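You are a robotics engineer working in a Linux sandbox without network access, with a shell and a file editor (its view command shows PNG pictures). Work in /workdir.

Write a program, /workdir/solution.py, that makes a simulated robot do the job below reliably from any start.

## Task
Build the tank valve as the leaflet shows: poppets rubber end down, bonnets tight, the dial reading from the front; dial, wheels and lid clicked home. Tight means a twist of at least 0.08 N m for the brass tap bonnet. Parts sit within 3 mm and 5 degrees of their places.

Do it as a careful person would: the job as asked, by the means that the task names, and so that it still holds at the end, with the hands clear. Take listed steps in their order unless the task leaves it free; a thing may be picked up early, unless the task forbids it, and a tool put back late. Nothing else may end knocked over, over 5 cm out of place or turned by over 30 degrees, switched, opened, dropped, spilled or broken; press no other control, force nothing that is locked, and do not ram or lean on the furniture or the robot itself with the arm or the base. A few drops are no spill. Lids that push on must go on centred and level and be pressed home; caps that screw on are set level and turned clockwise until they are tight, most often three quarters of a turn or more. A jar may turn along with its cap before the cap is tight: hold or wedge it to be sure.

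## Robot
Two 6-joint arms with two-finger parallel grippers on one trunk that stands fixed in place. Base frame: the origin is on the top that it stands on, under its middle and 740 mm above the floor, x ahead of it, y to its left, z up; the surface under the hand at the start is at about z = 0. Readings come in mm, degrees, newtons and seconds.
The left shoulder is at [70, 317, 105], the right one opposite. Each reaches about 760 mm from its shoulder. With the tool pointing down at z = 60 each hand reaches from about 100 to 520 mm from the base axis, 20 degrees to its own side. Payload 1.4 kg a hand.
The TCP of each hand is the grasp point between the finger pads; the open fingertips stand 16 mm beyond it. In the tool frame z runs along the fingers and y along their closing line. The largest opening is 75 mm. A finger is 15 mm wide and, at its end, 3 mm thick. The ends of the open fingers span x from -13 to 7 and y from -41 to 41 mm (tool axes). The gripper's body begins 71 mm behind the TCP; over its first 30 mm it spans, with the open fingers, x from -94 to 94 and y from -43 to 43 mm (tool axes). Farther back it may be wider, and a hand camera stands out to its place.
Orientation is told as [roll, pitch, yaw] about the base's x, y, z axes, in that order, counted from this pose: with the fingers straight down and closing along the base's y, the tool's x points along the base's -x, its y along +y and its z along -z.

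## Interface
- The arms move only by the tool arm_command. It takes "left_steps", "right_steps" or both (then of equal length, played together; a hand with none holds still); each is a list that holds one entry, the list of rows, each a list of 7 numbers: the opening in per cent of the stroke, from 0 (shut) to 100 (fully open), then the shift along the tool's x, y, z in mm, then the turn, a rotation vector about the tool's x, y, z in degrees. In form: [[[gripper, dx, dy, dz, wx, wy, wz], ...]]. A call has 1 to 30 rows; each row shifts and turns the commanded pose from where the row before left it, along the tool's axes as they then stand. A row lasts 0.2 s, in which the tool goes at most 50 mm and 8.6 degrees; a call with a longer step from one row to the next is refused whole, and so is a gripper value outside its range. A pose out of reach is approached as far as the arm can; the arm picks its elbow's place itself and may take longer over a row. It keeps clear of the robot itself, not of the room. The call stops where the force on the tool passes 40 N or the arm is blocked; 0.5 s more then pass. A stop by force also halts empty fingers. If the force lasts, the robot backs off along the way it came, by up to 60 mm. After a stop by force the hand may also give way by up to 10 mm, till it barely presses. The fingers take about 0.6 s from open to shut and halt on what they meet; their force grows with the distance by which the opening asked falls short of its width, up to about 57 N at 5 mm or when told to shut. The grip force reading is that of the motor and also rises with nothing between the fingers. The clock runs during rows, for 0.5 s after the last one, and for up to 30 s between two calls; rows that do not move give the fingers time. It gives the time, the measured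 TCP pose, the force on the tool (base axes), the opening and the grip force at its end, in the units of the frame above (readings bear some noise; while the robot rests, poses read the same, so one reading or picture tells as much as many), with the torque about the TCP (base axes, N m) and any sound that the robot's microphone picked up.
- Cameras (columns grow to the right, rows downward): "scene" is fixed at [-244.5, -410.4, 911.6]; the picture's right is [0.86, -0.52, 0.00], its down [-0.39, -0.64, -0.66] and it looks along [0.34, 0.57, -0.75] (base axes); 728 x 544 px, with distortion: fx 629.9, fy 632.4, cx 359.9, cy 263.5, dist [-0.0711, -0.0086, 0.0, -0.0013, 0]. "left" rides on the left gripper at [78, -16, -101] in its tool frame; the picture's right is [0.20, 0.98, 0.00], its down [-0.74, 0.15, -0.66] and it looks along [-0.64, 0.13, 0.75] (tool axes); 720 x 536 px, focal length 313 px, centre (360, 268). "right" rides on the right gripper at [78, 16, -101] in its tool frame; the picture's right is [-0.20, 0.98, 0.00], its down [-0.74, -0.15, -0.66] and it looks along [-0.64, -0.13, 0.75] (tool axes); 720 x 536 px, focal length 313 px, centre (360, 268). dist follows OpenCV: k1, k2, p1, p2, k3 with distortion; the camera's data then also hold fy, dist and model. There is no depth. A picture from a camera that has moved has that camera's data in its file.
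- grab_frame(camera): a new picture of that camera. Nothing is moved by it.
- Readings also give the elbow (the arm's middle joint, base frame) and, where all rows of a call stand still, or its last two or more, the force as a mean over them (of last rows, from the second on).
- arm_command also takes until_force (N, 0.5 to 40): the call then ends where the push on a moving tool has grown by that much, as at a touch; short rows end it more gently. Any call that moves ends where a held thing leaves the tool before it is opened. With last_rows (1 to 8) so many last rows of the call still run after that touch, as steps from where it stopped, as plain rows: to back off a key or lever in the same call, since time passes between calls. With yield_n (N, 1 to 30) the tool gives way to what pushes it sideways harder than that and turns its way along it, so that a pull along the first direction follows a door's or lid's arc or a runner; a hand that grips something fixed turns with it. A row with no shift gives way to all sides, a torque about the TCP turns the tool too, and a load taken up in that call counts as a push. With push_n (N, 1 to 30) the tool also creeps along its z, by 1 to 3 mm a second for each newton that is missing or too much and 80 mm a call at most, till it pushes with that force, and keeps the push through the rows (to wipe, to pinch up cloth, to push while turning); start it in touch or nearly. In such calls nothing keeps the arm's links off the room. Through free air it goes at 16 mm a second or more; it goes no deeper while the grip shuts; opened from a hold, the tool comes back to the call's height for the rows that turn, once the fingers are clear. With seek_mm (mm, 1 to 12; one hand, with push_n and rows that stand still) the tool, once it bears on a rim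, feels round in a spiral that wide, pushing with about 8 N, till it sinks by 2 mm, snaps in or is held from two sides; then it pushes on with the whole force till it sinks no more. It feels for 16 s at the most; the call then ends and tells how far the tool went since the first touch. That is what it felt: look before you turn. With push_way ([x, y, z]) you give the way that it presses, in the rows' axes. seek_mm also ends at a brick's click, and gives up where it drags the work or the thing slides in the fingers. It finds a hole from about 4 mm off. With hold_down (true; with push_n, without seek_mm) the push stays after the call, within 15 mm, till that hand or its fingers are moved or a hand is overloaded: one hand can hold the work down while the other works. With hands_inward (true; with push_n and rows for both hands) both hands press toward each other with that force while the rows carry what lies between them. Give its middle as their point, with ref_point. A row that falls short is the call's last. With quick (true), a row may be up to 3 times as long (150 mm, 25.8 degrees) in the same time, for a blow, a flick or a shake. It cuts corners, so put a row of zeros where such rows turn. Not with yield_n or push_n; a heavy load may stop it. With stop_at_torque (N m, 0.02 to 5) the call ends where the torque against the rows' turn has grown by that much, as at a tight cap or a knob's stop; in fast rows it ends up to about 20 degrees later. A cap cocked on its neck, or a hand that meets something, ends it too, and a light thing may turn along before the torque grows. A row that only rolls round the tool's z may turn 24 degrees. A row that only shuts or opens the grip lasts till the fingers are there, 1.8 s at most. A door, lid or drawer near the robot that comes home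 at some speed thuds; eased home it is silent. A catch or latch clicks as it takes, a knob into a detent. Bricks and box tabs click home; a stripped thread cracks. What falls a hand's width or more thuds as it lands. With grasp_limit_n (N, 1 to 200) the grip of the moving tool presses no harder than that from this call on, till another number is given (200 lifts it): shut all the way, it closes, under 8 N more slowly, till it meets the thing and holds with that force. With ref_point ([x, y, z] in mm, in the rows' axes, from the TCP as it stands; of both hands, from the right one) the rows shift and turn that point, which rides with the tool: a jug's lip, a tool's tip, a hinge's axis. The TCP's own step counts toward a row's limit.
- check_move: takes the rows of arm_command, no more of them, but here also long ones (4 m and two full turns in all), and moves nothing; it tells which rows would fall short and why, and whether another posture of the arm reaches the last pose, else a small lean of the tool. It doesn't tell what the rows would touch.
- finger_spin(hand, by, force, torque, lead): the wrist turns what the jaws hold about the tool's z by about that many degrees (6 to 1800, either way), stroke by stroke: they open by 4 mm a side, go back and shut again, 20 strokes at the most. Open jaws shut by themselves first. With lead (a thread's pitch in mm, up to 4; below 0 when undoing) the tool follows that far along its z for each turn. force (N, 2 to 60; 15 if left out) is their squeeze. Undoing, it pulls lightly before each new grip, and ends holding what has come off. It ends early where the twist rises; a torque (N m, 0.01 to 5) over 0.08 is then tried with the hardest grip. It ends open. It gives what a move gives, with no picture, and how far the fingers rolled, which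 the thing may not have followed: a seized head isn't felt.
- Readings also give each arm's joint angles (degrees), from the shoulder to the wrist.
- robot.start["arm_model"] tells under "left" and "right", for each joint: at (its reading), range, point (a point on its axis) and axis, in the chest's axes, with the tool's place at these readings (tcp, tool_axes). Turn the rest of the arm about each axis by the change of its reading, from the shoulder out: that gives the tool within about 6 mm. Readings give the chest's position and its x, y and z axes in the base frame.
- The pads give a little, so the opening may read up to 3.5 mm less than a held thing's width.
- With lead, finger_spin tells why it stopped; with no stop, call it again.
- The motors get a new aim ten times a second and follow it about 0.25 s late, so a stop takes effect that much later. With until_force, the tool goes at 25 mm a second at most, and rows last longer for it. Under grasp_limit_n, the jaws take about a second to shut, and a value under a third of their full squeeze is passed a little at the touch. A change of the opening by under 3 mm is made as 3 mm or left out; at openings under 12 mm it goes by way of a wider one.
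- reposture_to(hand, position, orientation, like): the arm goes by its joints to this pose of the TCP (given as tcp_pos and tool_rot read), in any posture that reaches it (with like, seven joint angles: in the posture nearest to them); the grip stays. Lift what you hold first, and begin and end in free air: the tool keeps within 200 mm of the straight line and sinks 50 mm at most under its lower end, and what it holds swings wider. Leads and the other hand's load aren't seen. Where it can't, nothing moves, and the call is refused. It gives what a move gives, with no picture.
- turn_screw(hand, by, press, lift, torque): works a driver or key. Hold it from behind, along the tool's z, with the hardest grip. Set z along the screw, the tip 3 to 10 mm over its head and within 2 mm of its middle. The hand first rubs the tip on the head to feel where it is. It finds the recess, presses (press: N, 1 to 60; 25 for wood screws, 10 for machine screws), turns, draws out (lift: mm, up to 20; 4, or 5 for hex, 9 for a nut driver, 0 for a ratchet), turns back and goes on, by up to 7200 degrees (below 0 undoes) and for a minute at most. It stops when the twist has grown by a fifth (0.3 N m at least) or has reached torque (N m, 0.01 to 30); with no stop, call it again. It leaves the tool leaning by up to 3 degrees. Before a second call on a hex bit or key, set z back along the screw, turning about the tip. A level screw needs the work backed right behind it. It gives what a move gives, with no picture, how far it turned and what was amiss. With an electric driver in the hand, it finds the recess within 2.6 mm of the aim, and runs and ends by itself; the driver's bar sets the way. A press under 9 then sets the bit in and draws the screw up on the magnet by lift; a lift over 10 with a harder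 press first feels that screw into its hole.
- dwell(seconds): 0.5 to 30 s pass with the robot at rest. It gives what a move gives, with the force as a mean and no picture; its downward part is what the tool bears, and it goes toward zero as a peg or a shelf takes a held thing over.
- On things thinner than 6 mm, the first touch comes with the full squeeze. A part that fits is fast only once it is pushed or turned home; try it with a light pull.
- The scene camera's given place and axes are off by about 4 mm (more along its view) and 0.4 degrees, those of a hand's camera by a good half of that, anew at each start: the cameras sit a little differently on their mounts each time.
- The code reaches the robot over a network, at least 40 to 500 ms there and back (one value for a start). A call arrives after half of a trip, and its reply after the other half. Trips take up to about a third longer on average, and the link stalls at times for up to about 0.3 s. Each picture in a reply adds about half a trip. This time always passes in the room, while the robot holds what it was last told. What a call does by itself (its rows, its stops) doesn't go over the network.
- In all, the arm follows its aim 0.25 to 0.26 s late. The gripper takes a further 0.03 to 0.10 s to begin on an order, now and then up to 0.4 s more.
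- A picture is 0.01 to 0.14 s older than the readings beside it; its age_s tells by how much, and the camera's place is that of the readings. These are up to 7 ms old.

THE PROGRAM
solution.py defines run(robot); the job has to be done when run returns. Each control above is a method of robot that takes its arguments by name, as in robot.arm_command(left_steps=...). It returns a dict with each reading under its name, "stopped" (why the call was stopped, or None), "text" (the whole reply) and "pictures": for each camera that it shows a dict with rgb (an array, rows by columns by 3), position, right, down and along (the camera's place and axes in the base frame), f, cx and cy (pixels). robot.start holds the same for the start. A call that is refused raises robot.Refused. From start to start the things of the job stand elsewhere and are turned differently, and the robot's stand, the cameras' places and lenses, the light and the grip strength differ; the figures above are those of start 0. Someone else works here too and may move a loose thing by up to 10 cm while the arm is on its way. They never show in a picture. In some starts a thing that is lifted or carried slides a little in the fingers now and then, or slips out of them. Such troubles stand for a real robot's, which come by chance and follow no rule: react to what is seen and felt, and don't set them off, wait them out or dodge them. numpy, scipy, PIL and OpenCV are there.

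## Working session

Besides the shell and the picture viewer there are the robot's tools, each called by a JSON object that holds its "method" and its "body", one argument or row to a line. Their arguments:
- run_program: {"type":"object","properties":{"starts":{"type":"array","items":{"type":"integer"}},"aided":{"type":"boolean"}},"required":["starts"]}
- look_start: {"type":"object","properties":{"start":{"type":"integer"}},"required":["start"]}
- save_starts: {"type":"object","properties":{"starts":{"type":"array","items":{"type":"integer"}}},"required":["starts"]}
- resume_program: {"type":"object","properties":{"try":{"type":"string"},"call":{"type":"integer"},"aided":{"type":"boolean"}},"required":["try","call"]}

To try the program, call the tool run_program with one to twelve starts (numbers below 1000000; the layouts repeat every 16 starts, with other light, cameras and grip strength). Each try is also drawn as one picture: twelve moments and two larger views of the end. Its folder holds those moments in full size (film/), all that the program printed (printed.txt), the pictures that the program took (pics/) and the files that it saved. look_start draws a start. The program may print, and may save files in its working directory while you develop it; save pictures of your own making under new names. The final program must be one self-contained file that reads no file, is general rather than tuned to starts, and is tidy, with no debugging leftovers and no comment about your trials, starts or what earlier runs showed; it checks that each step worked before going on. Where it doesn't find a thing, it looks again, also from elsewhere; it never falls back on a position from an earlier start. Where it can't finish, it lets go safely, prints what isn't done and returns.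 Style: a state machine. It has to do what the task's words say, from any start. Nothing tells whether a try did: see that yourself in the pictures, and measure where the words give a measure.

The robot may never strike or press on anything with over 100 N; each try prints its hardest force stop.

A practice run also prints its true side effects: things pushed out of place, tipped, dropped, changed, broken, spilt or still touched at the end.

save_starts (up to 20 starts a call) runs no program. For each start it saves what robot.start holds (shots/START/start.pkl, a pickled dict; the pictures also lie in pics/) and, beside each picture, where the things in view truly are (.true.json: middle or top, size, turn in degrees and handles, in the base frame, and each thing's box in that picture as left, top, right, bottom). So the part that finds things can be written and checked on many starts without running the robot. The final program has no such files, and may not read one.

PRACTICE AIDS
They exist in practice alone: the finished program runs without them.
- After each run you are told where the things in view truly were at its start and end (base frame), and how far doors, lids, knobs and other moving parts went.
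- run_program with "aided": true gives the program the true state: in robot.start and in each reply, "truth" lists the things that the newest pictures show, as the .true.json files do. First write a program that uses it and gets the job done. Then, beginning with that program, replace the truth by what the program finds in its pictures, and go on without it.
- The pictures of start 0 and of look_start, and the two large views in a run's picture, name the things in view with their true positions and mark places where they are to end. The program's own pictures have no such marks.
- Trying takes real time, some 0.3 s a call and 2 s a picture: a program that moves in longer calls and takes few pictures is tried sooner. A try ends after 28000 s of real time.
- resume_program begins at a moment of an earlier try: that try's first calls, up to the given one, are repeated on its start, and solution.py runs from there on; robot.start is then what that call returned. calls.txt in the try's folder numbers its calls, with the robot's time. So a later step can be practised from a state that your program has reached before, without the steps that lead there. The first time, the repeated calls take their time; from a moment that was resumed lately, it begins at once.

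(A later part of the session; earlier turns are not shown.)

```bash
cd /workdir && cat src/h_spot.py src/i_plan.py src/j_search.py
```

```text
# --------------------------------------------------------------------------------------
# Telling loose things by their paint and their outline.
# --------------------------------------------------------------------------------------

# The least and the most of three tones: brightness, red over green, and green over blue,
# as logarithms, and less those of the bench.
PAINTS = {
    "bench": ((-0.35, -0.04, -0.05), (0.25, 0.06, 0.08)),
    "black": ((-9, -0.08, -0.1), (-0.35, 0.08, 0.08)),
    "white": ((0.3, -0.15, -0.1), (9, 0.12, 0.15)),
    "steel": ((-9, -0.05, -0.05), (9, 0.09, 0.11)),
    "mirror": ((-9, -0.05, -0.05), (9, 0.3, 0.4)),
    "brown": ((-9, 0.15, 0.12), (0.2, 0.32, 0.33)),
    "brass": ((-9, 0.11, 0.28), (9, 0.35, 0.8)),
    "gleam": ((-0.3, -0.05, 0.16), (9, 0.35, 0.8)),
    "yellow": ((-9, 0.12, 0.8), (9, 0.42, 9)),
    "red": ((-9, 0.55, -0.1), (9, 9, 0.3)),
    "green": ((-9, -9, 0), (9, -0.3, 0.6))}
COARSEST = 2.1                          # mm a pixel; beyond this a picture tells nothing
SURE, LIKELY, GONE = 0.53, 0.36, 0.27   # scores: a thing is there; worth another look; not there
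MOST_DOUBT = 4.5
CELL = 4
CELLS = np.stack(np.meshgrid(np.arange(-20, 880, CELL), np.arange(-900, 901, CELL), [0.0]), -1)[:, :, 0]


@dataclass(eq=False)
class Lead:
    """What may be a missing thing."""
    thing: Thing
    score: float
    view: View


def painted(tones, paint):
    """How well tones agree with a paint, from 0 to 1."""
    low, high = np.array(PAINTS[paint], np.float32)
    share = np.clip(1 - (np.maximum(low - tones, tones - high) / (0.25, 0.08, 0.14)).max(axis=-1), 0, 1)
    return share * np.clip(np.abs(tones[..., 0]) / 0.2, 0, 1) if paint == "steel" else share


def shrunk(mask, cells):
    return cv2.erode(mask.astype(np.uint8), np.ones((2 * cells + 1,) * 2))


def doubt_from(eye, points):
    """How far off the place of a thing on the bench may be when it is seen from the eye."""
    return np.sum((points - eye) ** 2, axis=-1) / np.maximum(eye[2] - points[..., 2], 20) / 200


class Spotter:
    def __init__(self, bench, eyes):
        self.bench, self.eyes = bench, eyes
        self.upset = {BONNET}       # kinds that are looked for in every way that they can lie
        self.fallen = set()         # and those that may also lie on other things, or lean on them
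        self.leads = []

    def open_sight(self, view, points):
        """Which points are near enough, and are hidden by no known thing."""
        to_camera = inverse(view.camera)
        view.screens = [(thing.kind.shape, to_camera @ thing.pose, 3.0) for thing in self.bench.things]
        local = carry(to_camera, points)
        shown = self.bench.within(points) & (np.linalg.norm(local, axis=-1) < COARSEST * view.focal[0])
        shown[shown] = view.shows(local[shown])
        return shown

    def tones(self, view):
        if view.tones is None:
            red, green, blue = np.moveaxis(np.log(view.image + 10), 2, 0)
            tones, size = np.dstack([(red + green + blue) / 3, red - green, green - blue]), red.shape[::-1]
            pixels = np.stack(np.meshgrid(np.arange(4, size[0], 8), np.arange(4, size[1], 8)), axis=-1)
            coarse = cv2.resize(tones, pixels.shape[1::-1], interpolation=cv2.INTER_AREA)
            bare = self.open_sight(view, view.on_level(pixels, 0).reshape(coarse.shape))
            usual = np.array([4.7, 0.02, 0.07])
            bare &= np.abs(coarse - usual)[..., 1:].max(axis=2) < 0.13
            if bare.sum() > 50:
                usual = np.median(coarse[bare], axis=0)
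            levels = (np.where(bare, coarse[..., 0], usual[0]) * 45).astype(np.uint8)
            tones[..., 0] -= cv2.resize(cv2.GaussianBlur(cv2.medianBlur(levels, 21) / 45, (0, 0), 2), size)
            tones[..., 1:] -= usual[1:]
            view.tones = tones
        return view.tones

    def patches(self, view, kind):
        """Spots where the picture has a blot of a kind's paint, or a knot of edges on a plain ground."""
        def blots(cue, points, weights, count):
            radius = (19 if kind is LID else max(8, min(kind.shape.size[:2]) / 2)) / CELL
            scores = weights * np.subtract(*(cv2.GaussianBlur(cue, (0, 0), spread * radius + 0.5) for spread in (0.6, 2.0)))
            return [points[spot] for spot in peaks(scores, count, round(2.5 * radius) + 3) if scores[spot] > 0.12]

        cells = CELLS + UP * self.bench.floor(CELLS)[..., None] * (kind in self.fallen)
        shown, edges = self.open_sight(view, cells + UP * 12), edge_maps(view, 2).max(axis=0)
        points = cells + UP * min(0.65 * kind.shape.size[2], 12 if kind is POPPET else np.inf)
        paint = painted(view.sample(view.project(points), self.tones(view)), "mirror" if kind is POPPET else kind.paint)
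        if kind is POPPET:
            spots = blots(view.sample(view.project(points), edges), points, cv2.blur(paint, (3, 3)) * shrunk(shown, 1), 6)
        else:
            spots = blots(paint * shown, points, shown, 5 if kind in self.fallen else 3)
        tank = shrunk(shown & (np.abs(cells[..., 2] - TANK_TOP) < 4), 2)
        return spots + blots(view.sample(view.project(cells + UP * 3), edges) * tank, cells + UP * 3, tank, 3)

    def likeness(self, thing, view):
        """How much of a thing is in sight, and how well the picture has its paints and bare bench round it."""
        shape, placed = thing.kind.shape, inverse(view.camera) @ thing.pose
        tones, eye = self.tones(view), inverse(placed)[:3, 3]
        if carry(placed, shape.corners)[:, 2].min() < 20:
            return 0.0, 0.0
        self.eyes.screen(view, thing)
        corners = view.pixels(carry(placed, shape.middle + (shape.corners - shape.middle) * 1.5))
        pixels = np.stack(np.meshgrid(*np.linspace(corners.min(0), corners.max(0), 50).T), -1).reshape(-1, 2)
        behind = eye + unit(view.rays(pixels)) @ thing.pose[:3, :3] * (norm(eye - shape.middle) + shape.radius)
        solids = [solid for solid in shape.solids if solid.paint != "clear"]
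        shares = np.array([solid.crossing(behind, eye, 0.0) for solid in solids])
        paints = np.array([solid.paint or thing.kind.paint for solid in solids])[shares.argmax(axis=0)]
        shares = shares.max(axis=0)
        shown = view.shows(carry(placed, behind + (eye - behind) * shares[:, None]))
        inside, around = shown & (shares > 0), shown & shape.hides(behind, eye, 6.0) & ~shape.hides(behind, eye, 2.0)
        eye, ground, taken = view.camera[:3, 3], view.on_level(pixels, 0), np.zeros(len(pixels), bool)
        for other in self.bench.things:
            if other is not thing and other.kind is not STAND:
                local = inverse(other.pose)
                covered = other.kind.shape.hides(carry(local, ground), carry(local, eye), 3.0)
                if self.bench.carries(other, thing):
                    around &= ~covered
                else:
                    taken |= covered
        if not inside.any():
            return 0.0, 0.0
        tones = view.sample(pixels[None], tones)[0]
        groups = [painted(tones[inside & (paints == paint)], paint) for paint in sorted(set(paints[inside]))]
        within = math.exp(np.average([math.log(0.03 + 0.97 * group.mean()) for group in groups],
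                                     weights=[math.sqrt(len(group)) for group in groups]))
        bare = (painted(tones[around], "bench").sum() + 4) / (around.sum() + 5)
        return inside.sum() / np.sum(shares > 0), math.sqrt(within * bare) * (1 - 0.5 * taken[inside].mean())

    def score(self, thing, view, fit):
        in_sight, likeness = self.likeness(thing, view)
        return fit.quality * likeness * min(1, in_sight / 0.5) * fit.points / (fit.points + 10)

    def blackness(self, view, placed):
        """How surely the poppet's rubber end is where a pose has it; below zero if that end is seen to be bare."""
        toward = unit(carry(inverse(placed), view.camera[:3, 3]))
        end_on = toward[2] < -0.3
        end = ring(2.5, 0.5) if end_on else ring(5.9, 1.2)[ring(1, 0) @ toward > 0.5]
        end = end[view.shows(carry(inverse(view.camera) @ placed, end))]
        if len(end) < 4:
            return 0.0
        slid = carry(placed, end + np.linspace(-1.5, 1.5, 1 if end_on else 5)[:, None, None] * UP * (not end_on))
        black = -0.75 - np.median(view.sample(view.project(slid), self.tones(view))[..., 0], axis=1).min()
        return black if end_on else max(black, 0.0)

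    def marked(self, kind, view, seen):
        """A seen pose, turned as the marks on the thing tell: the dial's scale, and the poppet's black end."""
        self.eyes.screen(view, Thing(kind, seen))
        if kind is POPPET:
            other = seen @ kind.end_over_end
            return other if self.blackness(view, other) > self.blackness(view, seen) + 0.1 + 0.2 * seen[2, 2] else seen
        return first_of(read_dial(view, seen), seen) if kind is DIAL else seen

    def identify(self, kind, view, spot, reach, floor):
        """The thing of a kind near a spot that suits the picture best."""
        eye, shape, best = view.camera[:3, 3], kind.shape, Lead(None, 0.0, view)
        shifts = level_shifts(reach, max(2 * norm(spot - eye) / view.focal[0], reach / 16))
        trials = [([rest], 0.93 if rank and kind not in self.fallen else 1.0) for rank, rest in enumerate(kind.rests[:None if kind in self.upset else 1])]
        if kind in self.fallen and shape.radius < 40 and self.bench.gap(spot) < shape.radius and doubt_from(eye, spot) < 2.5:
            trials.append(([lying(shape, rot_y(tilt) @ rot_z(spin)) for tilt in np.arange(22.5, 180, 22.5)
                            for spin in np.arange(0, kind.period or 30, 30)], 0.85))
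        for rests, odds in trials:
            leaning, poses = len(rests) > 1, []
            for rest in rests if odds > best.score + 0.3 * leaning else ():
                middle = carry(rest, shape.middle)
                place = eye + (spot - eye) * (floor + middle[2] - eye[2]) / (spot[2] - eye[2])
                period = kind.period if abs(rest[2, 2]) > 0.99 else 360
                turns = np.arange(0, period, 22.5 if leaning else min(15, 400 / shape.radius, period / 4)) if period else [0]
                poses += [flat(*place, yaw) @ pose(-middle) @ rest for yaw in turns]
            self.eyes.screen(view, Thing(kind, pose(spot - shape.middle)))
            for promise, start in search_shape(view, shape, poses, shifts, keep=8 if leaning else 3):
                if (promise + 0.25) * odds > max(best.score, 0.55):
                    fit = self.eyes.fit_resting(Thing(kind, start), [view], start, leaning)
                    thing = Thing(kind, self.marked(kind, view, fit.pose), doubt=doubt_from(eye, spot))
                    if self.bench.gap(thing.middle) > 1:
                        best = max(best, Lead(thing, odds * self.score(thing, view, fit), view), key=lambda lead: lead.score)
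        return best

    def candidates(self, view, kind):
        """The things of a kind that the picture may show."""
        spots = [(spot, 11 + 0.45 * kind.shape.radius) for spot in self.patches(view, kind)]
        spots += [(lead.thing.middle, 6 + 2 * lead.thing.doubt) for lead in self.leads
                  if lead.thing.kind is kind and self.open_sight(view, lead.thing.middle[None])[0]]
        found = [self.identify(kind, view, spot, reach, self.bench.floor(spot) * (kind in self.fallen)) for spot, reach in spots]
        for block in self.bench.find(BLOCK) if kind is POPPET else ():
            for x in POPPET_HOLES:
                spot = carry(block.pose, UP * POPPET_HOLE_FLOOR + kind.shape.middle + (x, 0, 0))
                found.append(self.identify(kind, view, spot, 5, POPPET_HOLE_FLOOR))
        return sorted((lead for lead in found if lead.score > LIKELY), key=lambda lead: -lead.score)

    def agreed(self, first, second):
        """The thing that two leads stand for if they show the same from two sides, or else None."""
        eyes = np.array([lead.view.camera[:3, 3] for lead in (first, second)])
        middles = np.array([lead.thing.middle for lead in (first, second)])
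        rays, doubt = unit(middles - eyes), min(first.thing.doubt, second.thing.doubt)
        depths = np.linalg.lstsq(rays.T * (1, -1), middles[1] - middles[0], rcond=None)[0]
        ends = middles + rays * depths[:, None]
        if (first.thing.kind is not second.thing.kind or angle_between(*rays) < 20 or doubt > MOST_DOUBT
                or np.abs(depths).max() > 25 or norm(ends[0] - ends[1]) > 2 + first.thing.doubt + second.thing.doubt):
            return None
        options = []
        for lead in (first, second):
            thing = Thing(lead.thing.kind, shifted(lead.thing.pose, ends.mean(axis=0) - lead.thing.middle), doubt=doubt)
            thing.pose = self.eyes.fit_resting(thing, [first.view, second.view], thing.pose, True).pose
            for each in (thing, lead.thing):
                scores = [self.rescore(each, view).score for view in (first.view, second.view)]
                options.append((min(sum(scores), 3 * min(scores)) - 0.06 * (at_rest(each.kind, each.pose) is None), each))
        score, thing = max(options, key=lambda option: option[0])
        return thing if score > 2 * LIKELY + 0.15 else None

    def rescore(self, thing, view):
        """Fit a thing to a picture from its present pose."""
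        fit = self.eyes.fit_resting(thing, [view], thing.pose, at_rest(thing.kind, thing.pose) is None)
        seen = Thing(thing.kind, self.marked(thing.kind, view, fit.pose), doubt=doubt_from(view.camera[:3, 3], thing.middle))
        return Lead(seen, self.score(seen, view, fit), view)

    def discover(self, view):
        """Add the missing things that the picture shows well, or that it bears out. Returns new leads."""
        new = []
        for kind in self.bench.missing():
            for lead in self.candidates(view, kind):
                thing = lead.thing
                if kind not in self.bench.missing() or self.bench.gap(thing.middle) < 1:
                    continue
                plain = carry(thing.pose, kind.shape.corners)[:, 2].min() < 13 and at_rest(kind, thing.pose) is not None
                if not (plain and lead.score > SURE and thing.doubt < MOST_DOUBT):
                    thing = next(filter(None, (self.agreed(old, lead) for old in self.leads)), None)
                if thing:
                    thing.pose = first_of(at_rest(kind, thing.pose), thing.pose)
                    self.bench.things.append(thing)
                    self.bench.ground.append(thing.pose[:2, 3])
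                elif all(norm(other.thing.middle - lead.thing.middle) > 8 for other in new):
                    new.append(lead)
        self.leads = [lead for lead in self.leads + new
                      if lead.thing.kind in self.bench.missing() and self.bench.gap(lead.thing.middle) > 1][-16:]
        view.maps.clear()
        return new

    def confirm(self, thing, view):
        """Look for a thing round where it was last seen. Take its pose, or strike it off if it is gone."""
        self.bench.things.remove(thing)
        kind, floor = thing.kind, carry(thing.pose, thing.kind.shape.corners)[:, 2].min()
        same = self.rescore(thing, view)
        other = self.identify(kind, view, thing.middle, 8 + 3 * thing.doubt + 0.3 * kind.shape.radius, floor * (floor > 5))
        best = same if same.score > other.score - 0.02 else other
        if best.score < GONE:
            return False
        thing.pose, thing.doubt = self.marked(kind, view, nearest_turn(kind, best.thing.pose, thing.pose)), best.thing.doubt
        self.bench.things.append(thing)
        return True

    def review(self, view, skip=None):
        """Bring up to date the loose things that the picture shows well. Returns those that are gone."""
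        gone = []
        for thing in [thing for thing in self.bench.things if not thing.seated and thing is not skip]:
            doubt = doubt_from(view.camera[:3, 3], thing.middle)
            in_sight, likeness = self.likeness(thing, view) if doubt < 3 else (0, 0)
            if in_sight > 0.85 and (doubt < 0.6 * thing.doubt or likeness < 0.5):
                if self.confirm(thing, view):
                    thing.pose = first_of(at_rest(thing.kind, thing.pose), thing.pose)
                else:
                    gone.append(thing)
        return gone

# --------------------------------------------------------------------------------------
# Choosing the arm and the grip for a part, and a stop on the bench where one grip won't do.
# --------------------------------------------------------------------------------------

LIFT = 45.0         # a part is taken from this far above, and lifted as far
PLAY = 22.0         # by so much the fingers stand wider than a part before they take it
LET_GO = 9.0        # and by so much when they let go of it
STOP_COST = 15.0


@dataclass
class Move:
    arm: Arm
    thing: Thing
    grip: Grip
    start: np.ndarray   # the thing's pose when it is taken, turned so as to suit the grip
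    goal: np.ndarray    # and when it is let go
    final: bool         # whether that is its place on the valve
    cost: float


def cheapest(moves):
    return min((move for move in moves if move and move.cost < np.inf), key=lambda move: move.cost, default=None)


def upright_enough(tools):
    return (tools[:, 2, 2] < -0.4) & (np.abs(tools[:, 2, 1]) < 0.6)


def squeeze_cost(gaps):
    return np.where(gaps > 0.8, 12 / np.maximum(gaps, 0.8) ** 1.5, np.inf)


def strain(arm, tools, lift):
    """The cost of holding the tool at each pose and lifting it from there; inf if out of reach."""
    costs = np.full(len(tools), np.inf)
    sound = np.flatnonzero(upright_enough(tools))
    if len(sound):
        tools = tools[sound]
        sight = -tools[:, 2, :3] @ unit((-78, 0, 125))
        out = np.linalg.norm(tools[:, :2, 3] - foot(arm.side)[:2, 3], axis=1)
        costs[sound] = 40 * np.maximum(0.65 - sight, 0) ** 2 + 50 * tools[:, 2, 1] ** 2 + (np.maximum(175 - out, 0) / 15) ** 2
        for height in (0, lift):
            room = joint_room(arm.joints_for(raised(tools, height)))
            costs[sound] += np.where(room > 3, (np.maximum(14 - room, 0) / 9) ** 2, np.inf)
    return costs


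class Planner:
    def __init__(self, bench):
        self.bench = bench
        self.failed = []    # arms and poses of their tools that came to nothing

    def access(self, arm, poses, grips, play, lift, skip=()):
        """The cost of having a hand at a thing, by the thing's pose and the grip."""
        tools = (poses[:, None] @ np.array([grip.tool for grip in grips])).reshape(-1, 4, 4)
        widths = np.tile(np.minimum([grip.width + play for grip in grips], STROKE), len(poses))
        costs = strain(arm, tools, lift)
        for width in np.unique(widths[np.isfinite(costs)]):
            chosen = np.flatnonzero(np.isfinite(costs) & (widths == width))
            _, first, same = np.unique(tools[chosen].round(2).reshape(-1, 16) + 0.0, axis=0,
                                       return_index=True, return_inverse=True)
            gaps = np.full(len(first), FAR)
            for height in (0, 0.3 * lift, lift):
                clear = np.flatnonzero(gaps > 0)
                for some in np.array_split(clear, len(clear) // 400 + 1) if len(clear) else ():
                    joints = arm.joints_for(raised(tools[chosen[first[some]]], height))
                    gaps[some] = np.minimum(gaps[some], np.minimum(*self.bench.room(arm, joints, width, skip, alone=True)))
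            costs[chosen] += squeeze_cost(gaps[same.ravel()])
        for other, tool in self.failed:
            if other is arm:
                costs += 6 * np.exp(-np.sum(((tools - tool)[:, :3] / (0.6, 0.6, 0.6, 40)) ** 2, axis=(1, 2)))
        return costs.reshape(len(poses), -1)

    def picks(self, arm, thing):
        """The costs of taking a thing, by its turn and the grip."""
        grips = thing.kind.grips
        return self.access(arm, thing.pose @ thing.turns, grips, PLAY, LIFT) + [grip.cost for grip in grips]

    def move_to(self, thing, picks, goals, lift, final):
        """The best move of a thing to one of the goals, if there is any."""
        moves = []
        for arm, costs in zip(self.bench.arms, picks):
            usable = np.flatnonzero(costs.min(axis=0) < np.inf)
            if len(usable):
                grips, costs = [thing.kind.grips[index] for index in usable], costs[:, usable]
                totals = self.access(arm, goals, grips, LET_GO, lift, [thing]) + costs.min(axis=0)
                goal, grip = np.unravel_index(totals.argmin(), totals.shape)
                moves.append(Move(arm, thing, grips[grip], thing.pose @ thing.turns[costs[:, grip].argmin()], goals[goal],
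                                  final, totals.min() + apart(thing.pose, goals[goal]) / 200))
        return cheapest(moves)

    def stops(self, thing, rests):
        """Poses in which a thing could be put down, and the rest that each of them has."""
        found = [(flat(*spot, 0, yaw) @ rest, index) for spot in self.bench.free_spots(thing)
                 for index, rest in enumerate(rests) for yaw in range(0, 360, 30)]
        return np.array([stop for stop, _ in found]).reshape(-1, 4, 4), np.array([index for _, index in found], int)

    def holds(self, kind, stops, ways):
        """The rough costs of having a hand at a thing on the open bench, by arm, stop and grip."""
        own = np.array([grip.tool for grip in kind.grips])
        costs = np.full((len(self.bench.arms), len(stops), len(own)), np.inf)
        for way in np.unique(ways):
            placed = place_balls(kind.rests[way] @ own, gripper_balls(1, 30))
            low = squeeze_cost((placed[..., 2] - placed[..., 3]).min(axis=1))
            usable = np.flatnonzero(np.isfinite(low) & upright_enough(kind.rests[way] @ own))
            tools = stops[ways == way, None] @ own[usable]
            for each, arm in zip(costs, self.bench.arms):
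                each[np.ix_(ways == way, usable)] = low[usable] + strain(arm, tools.reshape(-1, 4, 4), LIFT).reshape(tools.shape[:2])
        return costs

    def stopover(self, thing, picks, goals, lift):
        """The best move to a free spot on the bench from which the thing gets to a goal, in some more moves."""
        kind, arms = thing.kind, self.bench.arms
        stops, ways = self.stops(thing, kind.rests[:1] if thing.upright else kind.rests)
        if not len(stops):
            return None
        holds = self.holds(kind, stops, ways)
        takes = holds + [grip.cost for grip in kind.grips]
        last = np.array([self.access(arm, goals, kind.grips, LET_GO, lift, [thing]).min(axis=0) for arm in arms])
        barred = np.where((ways > 0) & (kind is DIAL), np.inf, 0)
        values = STOP_COST + barred + (takes + last[:, None]).min(axis=(0, 2))
        for _ in range(3):
            onward = (holds + values[:, None]).min(axis=1)
            values = np.minimum(values, STOP_COST + (takes + onward[:, None]).min(axis=(0, 2)))
        totals = (holds + np.min(picks, axis=1)[:, None]).min(axis=(0, 2)) + values
        moves = []
        for index in np.argsort(totals)[:min(30, np.isfinite(totals).sum())]:
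            if any(move.cost < totals[index] + 6 for move in moves):
                break
            move = self.move_to(thing, picks, stops[index:index + 1], LIFT, False)
            if move:
                now, thing.pose = thing.pose, stops[index]
                again = np.min([self.picks(arm, thing) for arm in arms], axis=1)
                move.cost += STOP_COST + np.min(again + np.minimum(onward, last + barred[index]))
                thing.pose = now
                moves.append(move)
        return cheapest(moves)

    def put_down(self, move):
        """The best move that frees a hand of what it holds: to a free spot, or back to where it was."""
        arm, thing = move.arm, move.thing
        stops, ways = self.stops(thing, thing.kind.rests)
        stops, ways = np.vstack([stops, move.start[None]]), np.r_[ways, 1]
        costs = (self.access(arm, stops, [move.grip], LET_GO, LIFT, [thing])[:, 0] + STOP_COST * (ways > 0)
                 + np.linalg.norm(stops[:, :2, 3] - arm.tool[:2, 3], axis=1) / 100)
        return Move(arm, thing, move.grip, move.start, stops[costs.argmin() if costs.min() < np.inf else -1], False, 0.0)

    def plan(self, step, things):
        """The best next move for a step, with one of the things that would do for it."""
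        seat, lift = step.seat(self.bench.base(step).pose, step.release), step.clear - step.release
        goals = seat[None] if step.kind is DIAL else np.array([seat @ turn for turn in step.kind.turns if turn[2, 2] > 0])
        picks = {thing: [self.picks(arm, thing) for arm in self.bench.arms] for thing in things}
        direct = cheapest(self.move_to(thing, picks[thing], goals, lift, True)
                          for thing in things if thing.upright or thing.kind is not DIAL)
        if direct and direct.cost < 40:
            return direct
        return cheapest([direct] + [self.stopover(thing, picks[thing], goals, lift) for thing in things])


# --------------------------------------------------------------------------------------
# Where to look next for things that are missing.
# --------------------------------------------------------------------------------------

class Search:
    """The hope that a missing thing is at each of some places: cells of the bench, and leads."""

    def __init__(self, bench, centre, spreads):
        """spreads: pairs of a distance from the centre and the hope for a cell within it."""
        self.bench = bench
        cells = CELLS[::6, ::6].reshape(-1, 3)
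        reach = np.min([np.linalg.norm(cells - foot(arm.side)[:3, 3], axis=1) for arm in bench.arms], axis=0)
        self.places = cells[(reach < 780) & bench.within(cells)]
        away = np.linalg.norm(self.places[:, :2] - centre[:2], axis=1)
        self.hope = sum(share / (1 + (away / radius) ** 8) for radius, share in spreads)
        self.kinds = [None] * len(self.places)

    def chances(self, camera):
        """How likely a hand's camera at a pose is to show well enough what is at each place."""
        local = carry(inverse(camera), self.places)
        x, y = (local[:, :2] / np.maximum(local[:, 2:], 1)).T
        open_sight = (np.abs(x) < 1.05) & (-0.78 < y) & (y < 0.5) & ((y < -0.2) | (np.abs(x) > 0.45 + 0.6 * y))
        limit = np.where(np.equal(self.kinds, None), 8.0, MOST_DOUBT)
        return open_sight * np.clip(2 - 2 * doubt_from(camera[:3, 3], self.places) / limit, 0, 1)

    def looked(self, view, leads):
        if view.joints is not None:
            shown = view.shows(carry(inverse(view.camera), self.places))
            self.hope *= 1 - self.chances(view.camera) * np.where(shown, 0.85, 0.4)
        for score, thing in leads:
            hope = 700 * (score - LIKELY) + 10
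            near = np.flatnonzero(np.linalg.norm(self.places - thing.middle, axis=1) < 35)
            if not any(self.kinds[index] is thing.kind for index in near):
                self.places, self.hope = np.vstack([self.places, thing.middle]), np.r_[self.hope, hope]
                self.kinds.append(thing.kind)

    def next_look(self):
        """The arm and the joint angles that promise the most for the way."""
        missing = [None] + self.bench.missing()
        taken = self.bench.gaps(np.c_[self.places, np.zeros(len(self.places))][:, None]) < 3
        hope = self.hope * [kind in missing for kind in self.kinds] * ~taken + 1e-12
        options = []
        for index in self.bench.dice.choice(len(hope), 8, p=hope ** 1.5 / np.sum(hope ** 1.5)):
            for arm in self.bench.arms:
                rows = self.bench.vantages(arm, self.places[index], (200, 400), 400, alone=True)[:25]
                for joints, tool in zip(rows, arm.frames(rows)[-1] if len(rows) else ()):
                    gain = hope @ self.chances(tool @ arm.mount)
                    options.append((gain / (400 + route_length(arm.joints, [joints])), arm, joints))
        if not options:
            raise Setback("no arm can look where things may be")
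        return max(options, key=lambda option: option[0])[1:]
```

```bash
cd /workdir && cat src/k_job.py dev/trace.py dev/g1.py
```

```text
# --------------------------------------------------------------------------------------
# The job, as a state machine. Each state is a method that returns the next state.
# --------------------------------------------------------------------------------------

State = enum.Enum("State", "FIND_VALVE CALIBRATE SURVEY PLAN APPROACH GRASP CARRY SET_DOWN INSERT "
                           "SCREW CHECK RECOVER FINISH END")

TIGHT, PITCH = 0.2, 1.25    # N m that a bonnet is turned to, and mm that it sinks in a turn
HOVER = 3.0                 # a part is lined up this far over what it goes into
MOST_SETBACKS, MOST_MOVES, MOST_LOOKS = 12, 16, 30      # for one step


class Job:
    def __init__(self, robot):
        self.robot = robot
        self.arms = [Arm(robot, "left"), Arm(robot, "right")]
        self.bench = Bench(self.arms)
        self.eyes, self.planner = Eyes(self.bench), Planner(self.bench)
        self.spotter = Spotter(self.bench, self.eyes)
        self.calibration = self.search = self.move = None
        self.first_views = []               # those of the valve that the arms were calibrated by
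        self.steps = list(LEAFLET_STEPS)    # those that are still to be done
        self.fast = False                   # whether the part at hand has clicked, or is tight
        self.setbacks = self.moves = self.looks = 0

    def run(self):
        state = State.FIND_VALVE
        while state is not State.END:
            try:
                state = getattr(self, state.name.lower())()
            except (Setback, self.robot.Refused) as trouble:
                print("Setback:", trouble)
                self.setbacks += 1
                state = State.RECOVER if self.setbacks <= MOST_SETBACKS + 3 else State.END
        print("Not done: " + ", ".join(step.title for step in self.steps) if self.steps else "The valve is built.")

    def park(self, arm):
        if np.abs(arm.joints - PARKED).max() > 8:
            self.bench.travel(arm, PARKED)

    def go(self, arm, joints):
        """Move an arm, with the other one out of the way."""
        for other in self.arms:
            if other is not arm:
                self.park(other)
        self.bench.travel(arm, np.ravel(joints))

    def overview(self):
        return View(self.robot.grab_frame(camera="scene")["pictures"]["scene"])

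    # Getting to know the bench --------------------------------------------------------

    def find_valve(self):
        views = [View(self.robot.start["pictures"]["scene"])]
        for arm in self.arms:
            if arm.opening == STROKE:
                arm.find_fingers()
            arm.opening = 15
            self.bench.travel(arm, PARKED + (35 * (self.setbacks % 3), 0, 0, 0, 0, 0))
        views.append(self.overview())
        fit = max(map(find_valve, views), key=lambda fit: fit.quality)
        if fit.quality < 0.5:
            fit = max((find_valve(arm.look(), (20, 20, 20, 5, 5, 8)) for arm in self.arms), key=lambda fit: fit.quality)
        if fit.quality < 0.5:
            raise Setback("the valve is not to be seen")
        valve = self.bench.valve = Thing(VALVE, flat(*fit.pose[:2, 3], 0, yaw_of(fit.pose)), True)
        fit = max((find_leaflet(view, valve.pose) for view in views), key=lambda fit: fit.quality)
        self.bench.things += [valve, Thing(LEAFLET, flat(*fit.pose[:2, 3], 0, yaw_of(fit.pose)), True)]
        self.calibration = Calibration(self.arms, valve)
        return State.CALIBRATE

    def calibrate(self):
        valve = self.bench.valve
        for arm in self.arms:
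            tried = [joints for joints, *_ in arm.sightings]
            while len(arm.sightings) < 7:
                if len(tried) > len(arm.sightings) + 4:
                    raise Setback(f"the {arm.name} hand's camera does not see the valve")
                options = np.zeros((0, 6))
                for distances in ((180, 290), (290, 400), (400, 560)):
                    if len(options) < 25:
                        options = np.vstack([options, self.bench.vantages(
                            arm, carry(valve.pose, (0, 0, 55)), distances, room=45 if len(arm.sightings) < 3 else 20,
                            alone=True)])
                if not len(options):
                    raise Setback(f"the {arm.name} hand cannot look at the valve")
                merit = [min([route_length(option, [old]) for old in tried], default=0)
                         - 0.25 * route_length(arm.joints, [option]) for option in options]
                tried.append(options[np.argmax(merit)])
                self.go(arm, tried[-1])
                view = arm.look()
                fit = see_valve(view, VALVE.shape, valve.pose, search=True)
                if fit.quality > 0.58:
                    self.calibration.add(arm, view, fit)
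                    self.first_views.append((arm, view))
                view.maps.clear()
        self.search = Search(self.bench, valve.middle, [(480, 1.0)])
        for arm, view in self.first_views:
            view.camera = arm.frames(view.joints)[-1][0] @ arm.mount
        self.first_views.sort(key=lambda each: each[1].camera[2, 3])
        while self.first_views:
            self.take_in(self.first_views.pop()[1])
        self.take_in(self.overview())
        return State.SURVEY

    def take_in(self, view):
        """Learn what a picture tells of the loose things."""
        for thing in self.spotter.review(view):
            self.miss(thing)
        self.search.looked(view, self.spotter.discover(view))

    def miss(self, thing):
        """Begin a search for a thing that is not where it was."""
        if thing in self.bench.things:
            self.bench.things.remove(thing)
        self.search = Search(self.bench, thing.middle, [(130, 1.0), (260, 0.2), (600, 0.04)])
        self.looks = 0

    def survey(self):
        missing = set(self.bench.missing()) - {BLOCK}
        if not missing or self.looks >= MOST_LOOKS / 2 and self.bench.find(self.steps[0].kind):
            return State.PLAN
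        if self.looks >= MOST_LOOKS:
            print(f"The {self.steps[0].title} is nowhere to be seen.")
            return State.FINISH
        self.looks += 1
        arm, joints = self.search.next_look()
        arm.opening = 15
        self.go(arm, joints)
        if self.looks % 4 == 0:
            self.take_in(self.overview())
        if self.looks == 8:
            self.spotter.upset |= missing
        self.take_in(arm.look())
        return State.SURVEY

    # Fetching a part ------------------------------------------------------------------

    def plan(self):
        self.moves += 1
        if not self.steps or self.moves > MOST_MOVES:
            return State.FINISH
        step, self.fast = self.steps[0], False
        self.move = self.planner.plan(step, self.bench.find(step.kind))
        if self.move is None:
            for thing in self.bench.find(step.kind):
                self.miss(thing)
            raise Setback(f"no arm can bring the {step.title} to its place")
        return State.APPROACH

    def approach(self):
        arm, thing, grip = self.move.arm, self.move.thing, self.move.grip
        arm.opening = min(grip.width + PLAY, STROKE)
        self.go(arm, arm.joints_for(raised(thing.pose @ grip.tool, LIFT)))
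        expected, view = thing.pose, arm.look()
        if not self.spotter.confirm(thing, view):
            self.miss(thing)
            self.take_in(view)
            return State.SURVEY
        for other in self.spotter.review(view, skip=thing):
            self.miss(other)
            return State.SURVEY
        change = to_step(inverse(expected) @ thing.pose)
        if norm(thing.middle - carry(expected, thing.kind.shape.middle)) > 8 or norm(change[3:]) > 6:
            thing.pose = at_rest(thing.kind, thing.pose)
            return State.PLAN
        return State.GRASP

    def grasp(self):
        arm, thing, grip = self.move.arm, self.move.thing, self.move.grip
        tool = thing.pose @ grip.tool
        arm.glide(raised(tool, 25))
        if arm.glide(tool, 5, until_force=12):
            raise Setback(f"the fingers met something beside the {thing.kind.name}")
        arm.settle(tool, (0, 0, FINGERTIP), 1.2, 3)
        held = inverse(arm.tool) @ thing.pose
        arm.set_fingers(0, grasp_limit_n=thing.kind.squeeze)
        if not grip.width - 4.5 < arm.width < grip.width + 3.5 or arm.width < 0.7:
            raise Setback(f"the fingers did not close on the {thing.kind.name}")
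        arm.load = Load(thing, grip, shifted(held, (0, -(held @ grip.spot)[1, 3], 0)), arm.width)
        arm.rise(LIFT, 10)
        self.eyes.check_load(arm, arm.look())
        return State.CARRY

    def carry(self):
        arm, step = self.move.arm, self.steps[0]
        lift = step.clear - step.release if self.move.final else LIFT
        self.go(arm, arm.joints_for(raised(self.move.goal, lift) @ inverse(arm.load.pose)))
        return State.INSERT if self.move.final else State.SET_DOWN

    def let_go(self, arm, lift):
        arm.relax()
        load, arm.load = arm.load, None
        load.thing.pose = arm.tool @ load.pose
        arm.set_fingers(load.grip.width + LET_GO)
        arm.rise(lift)

    def set_down(self):
        arm, thing = self.move.arm, self.move.thing
        self.eyes.check_load(arm, arm.look())
        tool = self.move.goal @ inverse(arm.load.pose)
        arm.glide(raised(tool, 8), 10)
        arm.glide(raised(tool, -4), 2, until_force=5)
        self.let_go(arm, LIFT)
        thing.pose = at_rest(thing.kind, thing.pose)
        self.spotter.upset.add(thing.kind)
        return State.RECOVER

    # Putting it in --------------------------------------------------------------------

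    def see_base(self, view):
        base = self.bench.base(self.steps[0])
        return self.eyes.fit(base, [view], base.pose, slack_about(pose((0, 0, 70)), (2, 2, 2, 0.4, 0.4, 0.6)))

    def yaw_on_base(self, placed):
        return yaw_of(inverse(self.bench.base(self.steps[0]).pose) @ placed)

    def sight_seat(self, arm):
        """Look at the held part and at its base. Returns the part's pose at height zero over its place."""
        view = arm.look()
        self.eyes.check_load(arm, view)
        return self.steps[0].seat(self.see_base(view).pose, 0, self.yaw_on_base(self.move.goal))

    def insert(self):
        arm, thing, step = self.move.arm, self.move.thing, self.steps[0]
        tool_at = lambda height: seat @ pose(UP * height) @ inverse(arm.load.pose)
        depth = lambda: (inverse(seat) @ arm.tool @ arm.load.pose)[2, 3]
        seat, arm.clicked = self.sight_seat(arm), False
        for height in np.arange(step.clear, step.mouth + HOVER + 10, -25):
            arm.settle(tool_at(height), arm.load.pose[:3, 3], 2.5, 1)
        arm.glide(tool_at(step.mouth + HOVER), 5, until_force=10)
        for attempt in range(7):
            seat = self.sight_seat(arm)
            if attempt > 1:
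                seat = seat @ pose(0.4 * attempt * ring(0.6, 0, corners=3, phase=40 * attempt)[attempt % 3])
            arm.settle(tool_at(step.mouth + HOVER - 1), arm.load.pose[:3, 3], 0.5)
            for height in (step.mouth - 3, step.release - 3):
                if arm.glide(tool_at(height), 2, until_force=7):
                    break
            if depth() < step.release + 2:
                break
            seat = self.sight_seat(arm)
            if depth() < step.mouth - 3:
                break
            arm.glide(raised(arm.tool, step.mouth + HOVER - depth()), 3)
        else:
            raise Setback(f"the {step.title} does not go in")
        if step.press:
            arm.press(step.press)
        self.fast = arm.clicked
        self.let_go(arm, step.clear - step.release)
        height = step.release if step.kind is BONNET else step.home
        thing.pose, thing.seated = step.seat(self.bench.base(step).pose, height, self.yaw_on_base(thing.pose)), True
        return State.CHECK

    def screw(self):
        thing, step = self.move.thing, self.steps[0]
        midway = step.seat(self.bench.valve.pose, (step.release + step.home) / 2, self.yaw_on_base(thing.pose))
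        grips = [grip for grip in BONNET.grips if grip.spot[2, 2] < -0.999 and grip.width < 23]
        options = [(cost + 0.02 * abs(arm.joints_for(midway @ grip.tool)[0, 5]), arm, grip)
                   for arm in self.arms for cost, grip in zip(self.planner.picks(arm, thing, grips, 25), grips)
                   if cost < np.inf]
        if not options:
            raise Setback("no hand gets straight over the bonnet")
        _, arm, grip = min(options, key=lambda option: option[0])
        self.move.arm, arm.opening = arm, grip.width + 12
        self.go(arm, arm.joints_for(raised(midway @ grip.tool, 25)))
        tool = self.see_base(arm.look()).pose @ inverse(self.bench.valve.pose) @ midway @ grip.tool
        stalls = 0
        for _ in range(9):
            tool = tool @ flat(0, 0, 0, yaw_of(inverse(tool) @ arm.tool))
            if arm.glide(tool, 5, until_force=12):
                raise Setback("the fingers met something beside the bonnet")
            arm.settle(tool, (0, 0, FINGERTIP), 1.0, 3)
            stalls = stalls + 1 if arm.spin(290, TIGHT, PITCH) else 0
            if stalls == 2:
                break
        self.fast = stalls == 2
        arm.rise(25)
        return State.CHECK

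    def check(self):
        arm, thing, step = self.move.arm, self.move.thing, self.steps[0]
        view = arm.look()
        base = self.bench.base(step).pose @ inverse(self.see_base(view).pose)
        view.camera = base @ view.camera
        fit = self.eyes.fit_seated(thing, view)
        thing.pose = fit.pose
        if fit.quality < POOR_FIT:
            self.spotter.upset.add(thing.kind)
            self.miss(thing)
            raise Setback(f"the {step.title} has not stayed in its place")
        turned = self.yaw_on_base(fit.pose if len(step.yaws) > 4 else self.move.goal)
        off = to_step(inverse(step.seat(self.bench.base(step).pose, step.home, turned)) @ fit.pose)
        straight = norm(off[:2]) < 2.5 and norm(off[3:]) < 4.5
        if straight and step.kind is BONNET and off[2] < 8 and (off[2] > 2 or not self.fast):
            self.moves += 4
            return State.SCREW if self.moves <= MOST_MOVES else State.FINISH
        if not straight or off[2] > 2.5 or step.press and not self.fast and off[2] > 1:
            thing.seated = False
            raise Setback(f"the {step.title} does not sit right")
        self.steps.pop(0)
        self.setbacks = self.moves = 0
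        self.planner.failed.clear()
        return State.SURVEY if self.steps else State.FINISH

    # Getting out of trouble -----------------------------------------------------------

    def recover(self):
        for arm in self.arms:
            if arm.load and arm.slipped:
                load, arm.load = arm.load, None
                load.thing.pose = arm.tool @ load.pose
                self.spotter.upset.add(load.thing.kind)
                self.miss(load.thing)
            if arm.load:
                self.planner.failed.append(self.move)
                arm.rise(max(0.0, 150 - arm.tool[2, 3]) / 2)
                self.move = self.planner.put_down(arm)
                if self.move is None:
                    raise Setback(f"there is no place to put the {arm.load.thing.kind.name} down")
                return State.CARRY
            if self.move and arm is self.move.arm and self.bench.room(arm, arm.joints, arm.width)[0][0] < 10:
                self.planner.failed.append(self.move)
                arm.set_fingers(max(arm.opening, arm.width + LET_GO))
                arm.rise(30)
        if self.setbacks >= MOST_SETBACKS or not self.steps:
            return State.FINISH
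        return State.SURVEY if self.search else State.CALIBRATE if self.calibration else State.FIND_VALVE

    def finish(self):
        for arm in sorted(self.arms, key=lambda arm: arm.tool[2, 3]):
            self.park(arm)
        return State.END


def run(robot):
    Job(robot).run()


# ---- dev only: tracing ----
import pickle,time,traceback
np.set_printoptions(precision=1, suppress=True, linewidth=250)
LOGF=open('log.txt','w'); T0=time.time(); CALL=[0]; FITS=[]; TRUTH={}; LAST_TRUTH=[]
_print=print
def log(*a): _print('%4.0f c%-3d'%(time.time()-T0,CALL[0]),*a,file=LOGF,flush=True)
KINDS={'tap poppet':POPPET,'brass tap bonnet':BONNET,'gauge magnet rotor':ROTOR,'level dial':DIAL,'red hand wheel':RED_WHEEL,'green hand wheel':GREEN_WHEEL,'yellow valve housing':HOUSING,'vent hose stub':STUB,'clear housing lid':LID,'small drilled block':BLOCK,'tank valve leaflet':LEAFLET}
def thing_of(t):
    k=KINDS[t['name']]; base=flat(*t['centre'][:2],t['foot_top_z'][0],t['yaw']+{DIAL:90,HOUSING:90,LEAFLET:90}.get(k,0))
    if t['tilt']>45: base=base@k.rests[1]
    return Thing(k,base,k is LEAFLET)
def take_truth(r):
    if r.get('truth') is not None:
        LAST_TRUTH[:]=r['truth']
        for t in r['truth']:
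            same=[k for k in TRUTH if k[0]==t['name']]
            near=[k for k in same if norm(np.array(k[1])-t['centre'])<15]
            if not near and len(same)>=(2 if KINDS.get(t['name']) in(POPPET,BONNET,STUB) else 1): near=[min(same,key=lambda k:norm(np.array(k[1])-t['centre']))]
            for k in near: del TRUTH[k]
            TRUTH[t['name'],tuple(t['centre'])]=t
def spy(robot):
    take_truth(robot.start)
    for name in ('arm_command','grab_frame','finger_spin','dwell'):
        def wrapped(f=getattr(robot,name),name=name,**kw):
            CALL[0]+=1
            try: r=f(**kw)
            except Exception as e: log('   REFUSED',name,e); raise
            take_truth(r)
            extra=[l for l in r.get('text','').split('\n') if not l.startswith(('left_','right_','clock','chest','left joints','right joints'))]
            if name!='grab_frame':
                h='left' if 'left_steps' in kw or kw.get('hand')=='left' else 'right'
                o={k:v for k,v in kw.items() if 'steps' not in k and k!='push_way'}
                log('     ',name[:3],h[0],len(kw.get(h+'_steps',[[]])[0]),o or '','t%.0f'%r['clock'],'tcp',r[h+'_tcp_pos'],'F',r[h+'_contact_force'],'w',r[h+'_grip_width'],*[e[:330].replace('; the commanded pose now lies on the row\'s line, as far along as the tool got','') for e in extra])
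            return r
        setattr(robot,name,wrapped)
def wrap_method(cls,name,after):
    f=getattr(cls,name)
    def g(self,*a,**k):
        r=f(self,*a,**k); after(self,r,*a,**k); return r
    setattr(cls,name,g)
LAGS=[]
_send=Arm.send
def send(self,readings,**o):
    r=_send(self,readings,**o)
    if not r: log('           lag mm',(self.reading-readings[-1])[:3,3])
    return r
Arm.send=send
def _look(self,v): v.call=CALL[0]; v.h=self.name; v.width=self.width; v.mount=self.mount; v.truth=list(LAST_TRUTH)
wrap_method(Arm,'look',_look)
def report(tag,thing,view,fit,start=None):
    c=carry(fit.pose,thing.kind.shape.middle)
    T=[t for t in view.truth if KINDS.get(t['name']) is thing.kind]; t=min(T,key=lambda t:norm(c-t['centre']),default=None)
    log('  ',tag,thing.kind.name,'q%.2f'%fit.quality,fit.points,'at',c,'tilt %.1f yaw %.1f'%(angle_between(fit.pose[:3,2],UP),yaw_of(fit.pose)),*(['TRUE',t['centre'],t['tilt'],t['yaw']] if t else []))
    FITS.append(dict(call=view.call,h=view.h,tag=tag,kind=thing.kind.name,pose=fit.pose,camera=view.camera,q=fit.quality,width=view.width,mount=view.mount,screens=None))
def _conf(s,r,thing,view):
    log('   confirm',thing.kind.name,r,'at',thing.middle,'tilt %.0f yaw %.0f'%(angle_between(thing.pose[:3,2],UP),yaw_of(thing.pose)),'doubt %.1f'%thing.doubt,'scores',np.array(sorted(SC)[::-1][:4]).round(2).tolist()); SC.clear()
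    FITS.append(dict(call=view.call,h=view.h,tag='confirm' if r else 'GONE',kind=thing.kind.name,pose=thing.pose,camera=view.camera,q=0,width=view.width,mount=view.mount))
SC=[]
wrap_method(Spotter,'score',lambda s,r,*a: SC.append(r))
_cf=Spotter.confirm
Spotter.confirm=lambda s,t,v:(SC.clear(),_cf(s,t,v))[1]
wrap_method(Spotter,'confirm',_conf)
_disc=Spotter.discover
def disc(s,view):
    old=list(s.bench.things); known=[(t.kind.name,t.pose) for t in old]; L=_disc(s,view)
    FITS.append(dict(call=view.call,h=view.h,tag='survey',kind=None,pose=None,camera=view.camera,q=0,width=view.width,mount=view.mount,truth=view.truth,things=known))
    for t in s.bench.things:
        if t not in old:
            log('   FOUND in',view.call,t.kind.name,t.middle,'tilt %.0f yaw %.0f'%(angle_between(t.pose[:3,2],UP),yaw_of(t.pose)),'doubt %.1f'%t.doubt)
            FITS.append(dict(call=view.call,h=view.h,tag='found',kind=t.kind.name,pose=t.pose,camera=view.camera,q=0,width=view.width,mount=view.mount))
    log('   view',view.call,'leads',[(t.kind.name,round(sc,2),t.middle[:2].round().tolist()) for sc,t in L],'missing',[k.name for k in s.bench.missing()])
    return L
Spotter.discover=disc
def _ov(s,v): v.call=CALL[0]; v.h='scene'; v.width=0; v.mount=np.eye(4); v.truth=[]
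wrap_method(Job,'overview',_ov)
def _seat(s,r,thing,view): report('check',thing,view,r); log('      off',to_step(inverse(thing.pose)@r.pose))
wrap_method(Eyes,'fit_seated',_seat)
_fv=find_valve
def find_valve(*a):
    f=_fv(*a); log('   valve q %.2f'%f.quality,to_step(f.pose)); return f
def _load(s,r,arm,view): report('load',arm.load.thing,view,r); log('      in hand',to_step(arm.load.pose@arm.load.grip.tool))
wrap_method(Eyes,'check_load',_load)
def _base(s,r,view): b=s.bench.base(s.steps[0]); report('base',b,view,r); log('      base off',to_step(flat(0,0,-75)@inverse(b.pose)@r.pose@flat(0,0,75)))
wrap_method(Job,'see_base',_base)
def _fr(s,r,thing,views,*a):
    if len(views)>1: report('two',thing,views[-1],r)
wrap_method(Eyes,'fit_resting',_fr)
def _plan(s,m,step,things):
    if m: log('MOVE',step.title,m.arm.name,'cost %.1f'%m.cost,'from',m.thing.middle,'tilt %.0f/%.0f'%tuple(angle_between((p@m.grip.tool)[:3,2],-UP) for p in(m.thing.pose,m.goal)),'w',m.grip.width,'bite',m.grip.bite,'final' if m.final else 'RELAY %s'%m.goal[:3,3])
wrap_method(Planner,'plan',_plan)
def _ss(s,seat,arm): log('      over seat',to_step(inverse(seat)@arm.tool@arm.load.pose))
wrap_method(Job,'sight_seat',_ss)
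for _n in State.__members__:
    if hasattr(Job,_n.lower()):
        def _w(self,*a,f=getattr(Job,_n.lower()),n=_n):
            log(n); return f(self,*a)
        setattr(Job,_n.lower(),_w)
def print(*a,**k):
    _print(*a,**k)
    if 'file' not in k: log('PRINT',*a)
def run(robot):
    spy(robot); job=Job(robot)
    try: job.run()
    except Exception: log(traceback.format_exc()); print('CRASH',traceback.format_exc()[-600:])
    finally: pickle.dump(dict(fits=FITS,lags=LAGS,things=[(t.kind.name,t.pose,t.seated) for t in job.bench.things]),open('fits.pkl','wb'))
from lib import *
from multiprocessing import Pool
def setup(st):
    r=FakeRobot(st); arms=[Arm(r,'left'),Arm(r,'right')]; b=Bench(arms)
    for a in arms: a.joints=PARKED.copy(); a.sightings=[0]*7
    K={k.name:k for k in list(KINDS.values())+[VALVE]}
    b.things+=[Thing(K[n],p,K[n] in (VALVE,LEAFLET)) for n,p in pickle.load(open('/workdir/dev/layouts.pkl','rb'))[st]]; b.valve=b.things[1]
    b.ground=[t.pose[:2,3] for t in b.things[2:] if t.kind is not LEAFLET]
    return b
def go(st):
    b=setup(st); P=Planner(b); out=[f'== {st} valve {to_step(b.valve.pose)}']
    for step in LEAFLET_STEPS:
        for k in range(3):
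            th=b.find(step.kind)
            if not th: out.append(f'  {step.title}: none'); break
            t=time.time(); m=P.plan(step,th)
            if m is None:
                out.append(f'  {step.title}: NO PLAN {[to_step(x.pose) for x in th]}'); th[0].pose=step.seat(b.base(step).pose,step.home,step.yaws[0]); th[0].seated=True; break
            tp=m.thing.pose@m.grip.tool; tq=m.goal@m.grip.tool
            out.append(f'  {step.title:16s} {m.arm.name:5s} cost {m.cost:5.1f} from {m.thing.pose[:2,3].round()} tilt {angle_between(tp[:3,2],-UP):.0f}/{angle_between(tq[:3,2],-UP):.0f} bite {m.grip.bite} {"" if m.final else "RELAY "+str(m.goal[:3,3].round())} {time.time()-t:.1f}s')
            m.thing.pose=m.goal
            if m.final: m.thing.seated=True; m.thing.pose=step.seat(b.base(step).pose,step.home,step.yaws[0]); break
    return '\n'.join(out)
if __name__=='__main__':
    with Pool(2) as p:
        for o in p.imap(go,[int(a) for a in sys.argv[1:]] or range(16)): print(o)
```

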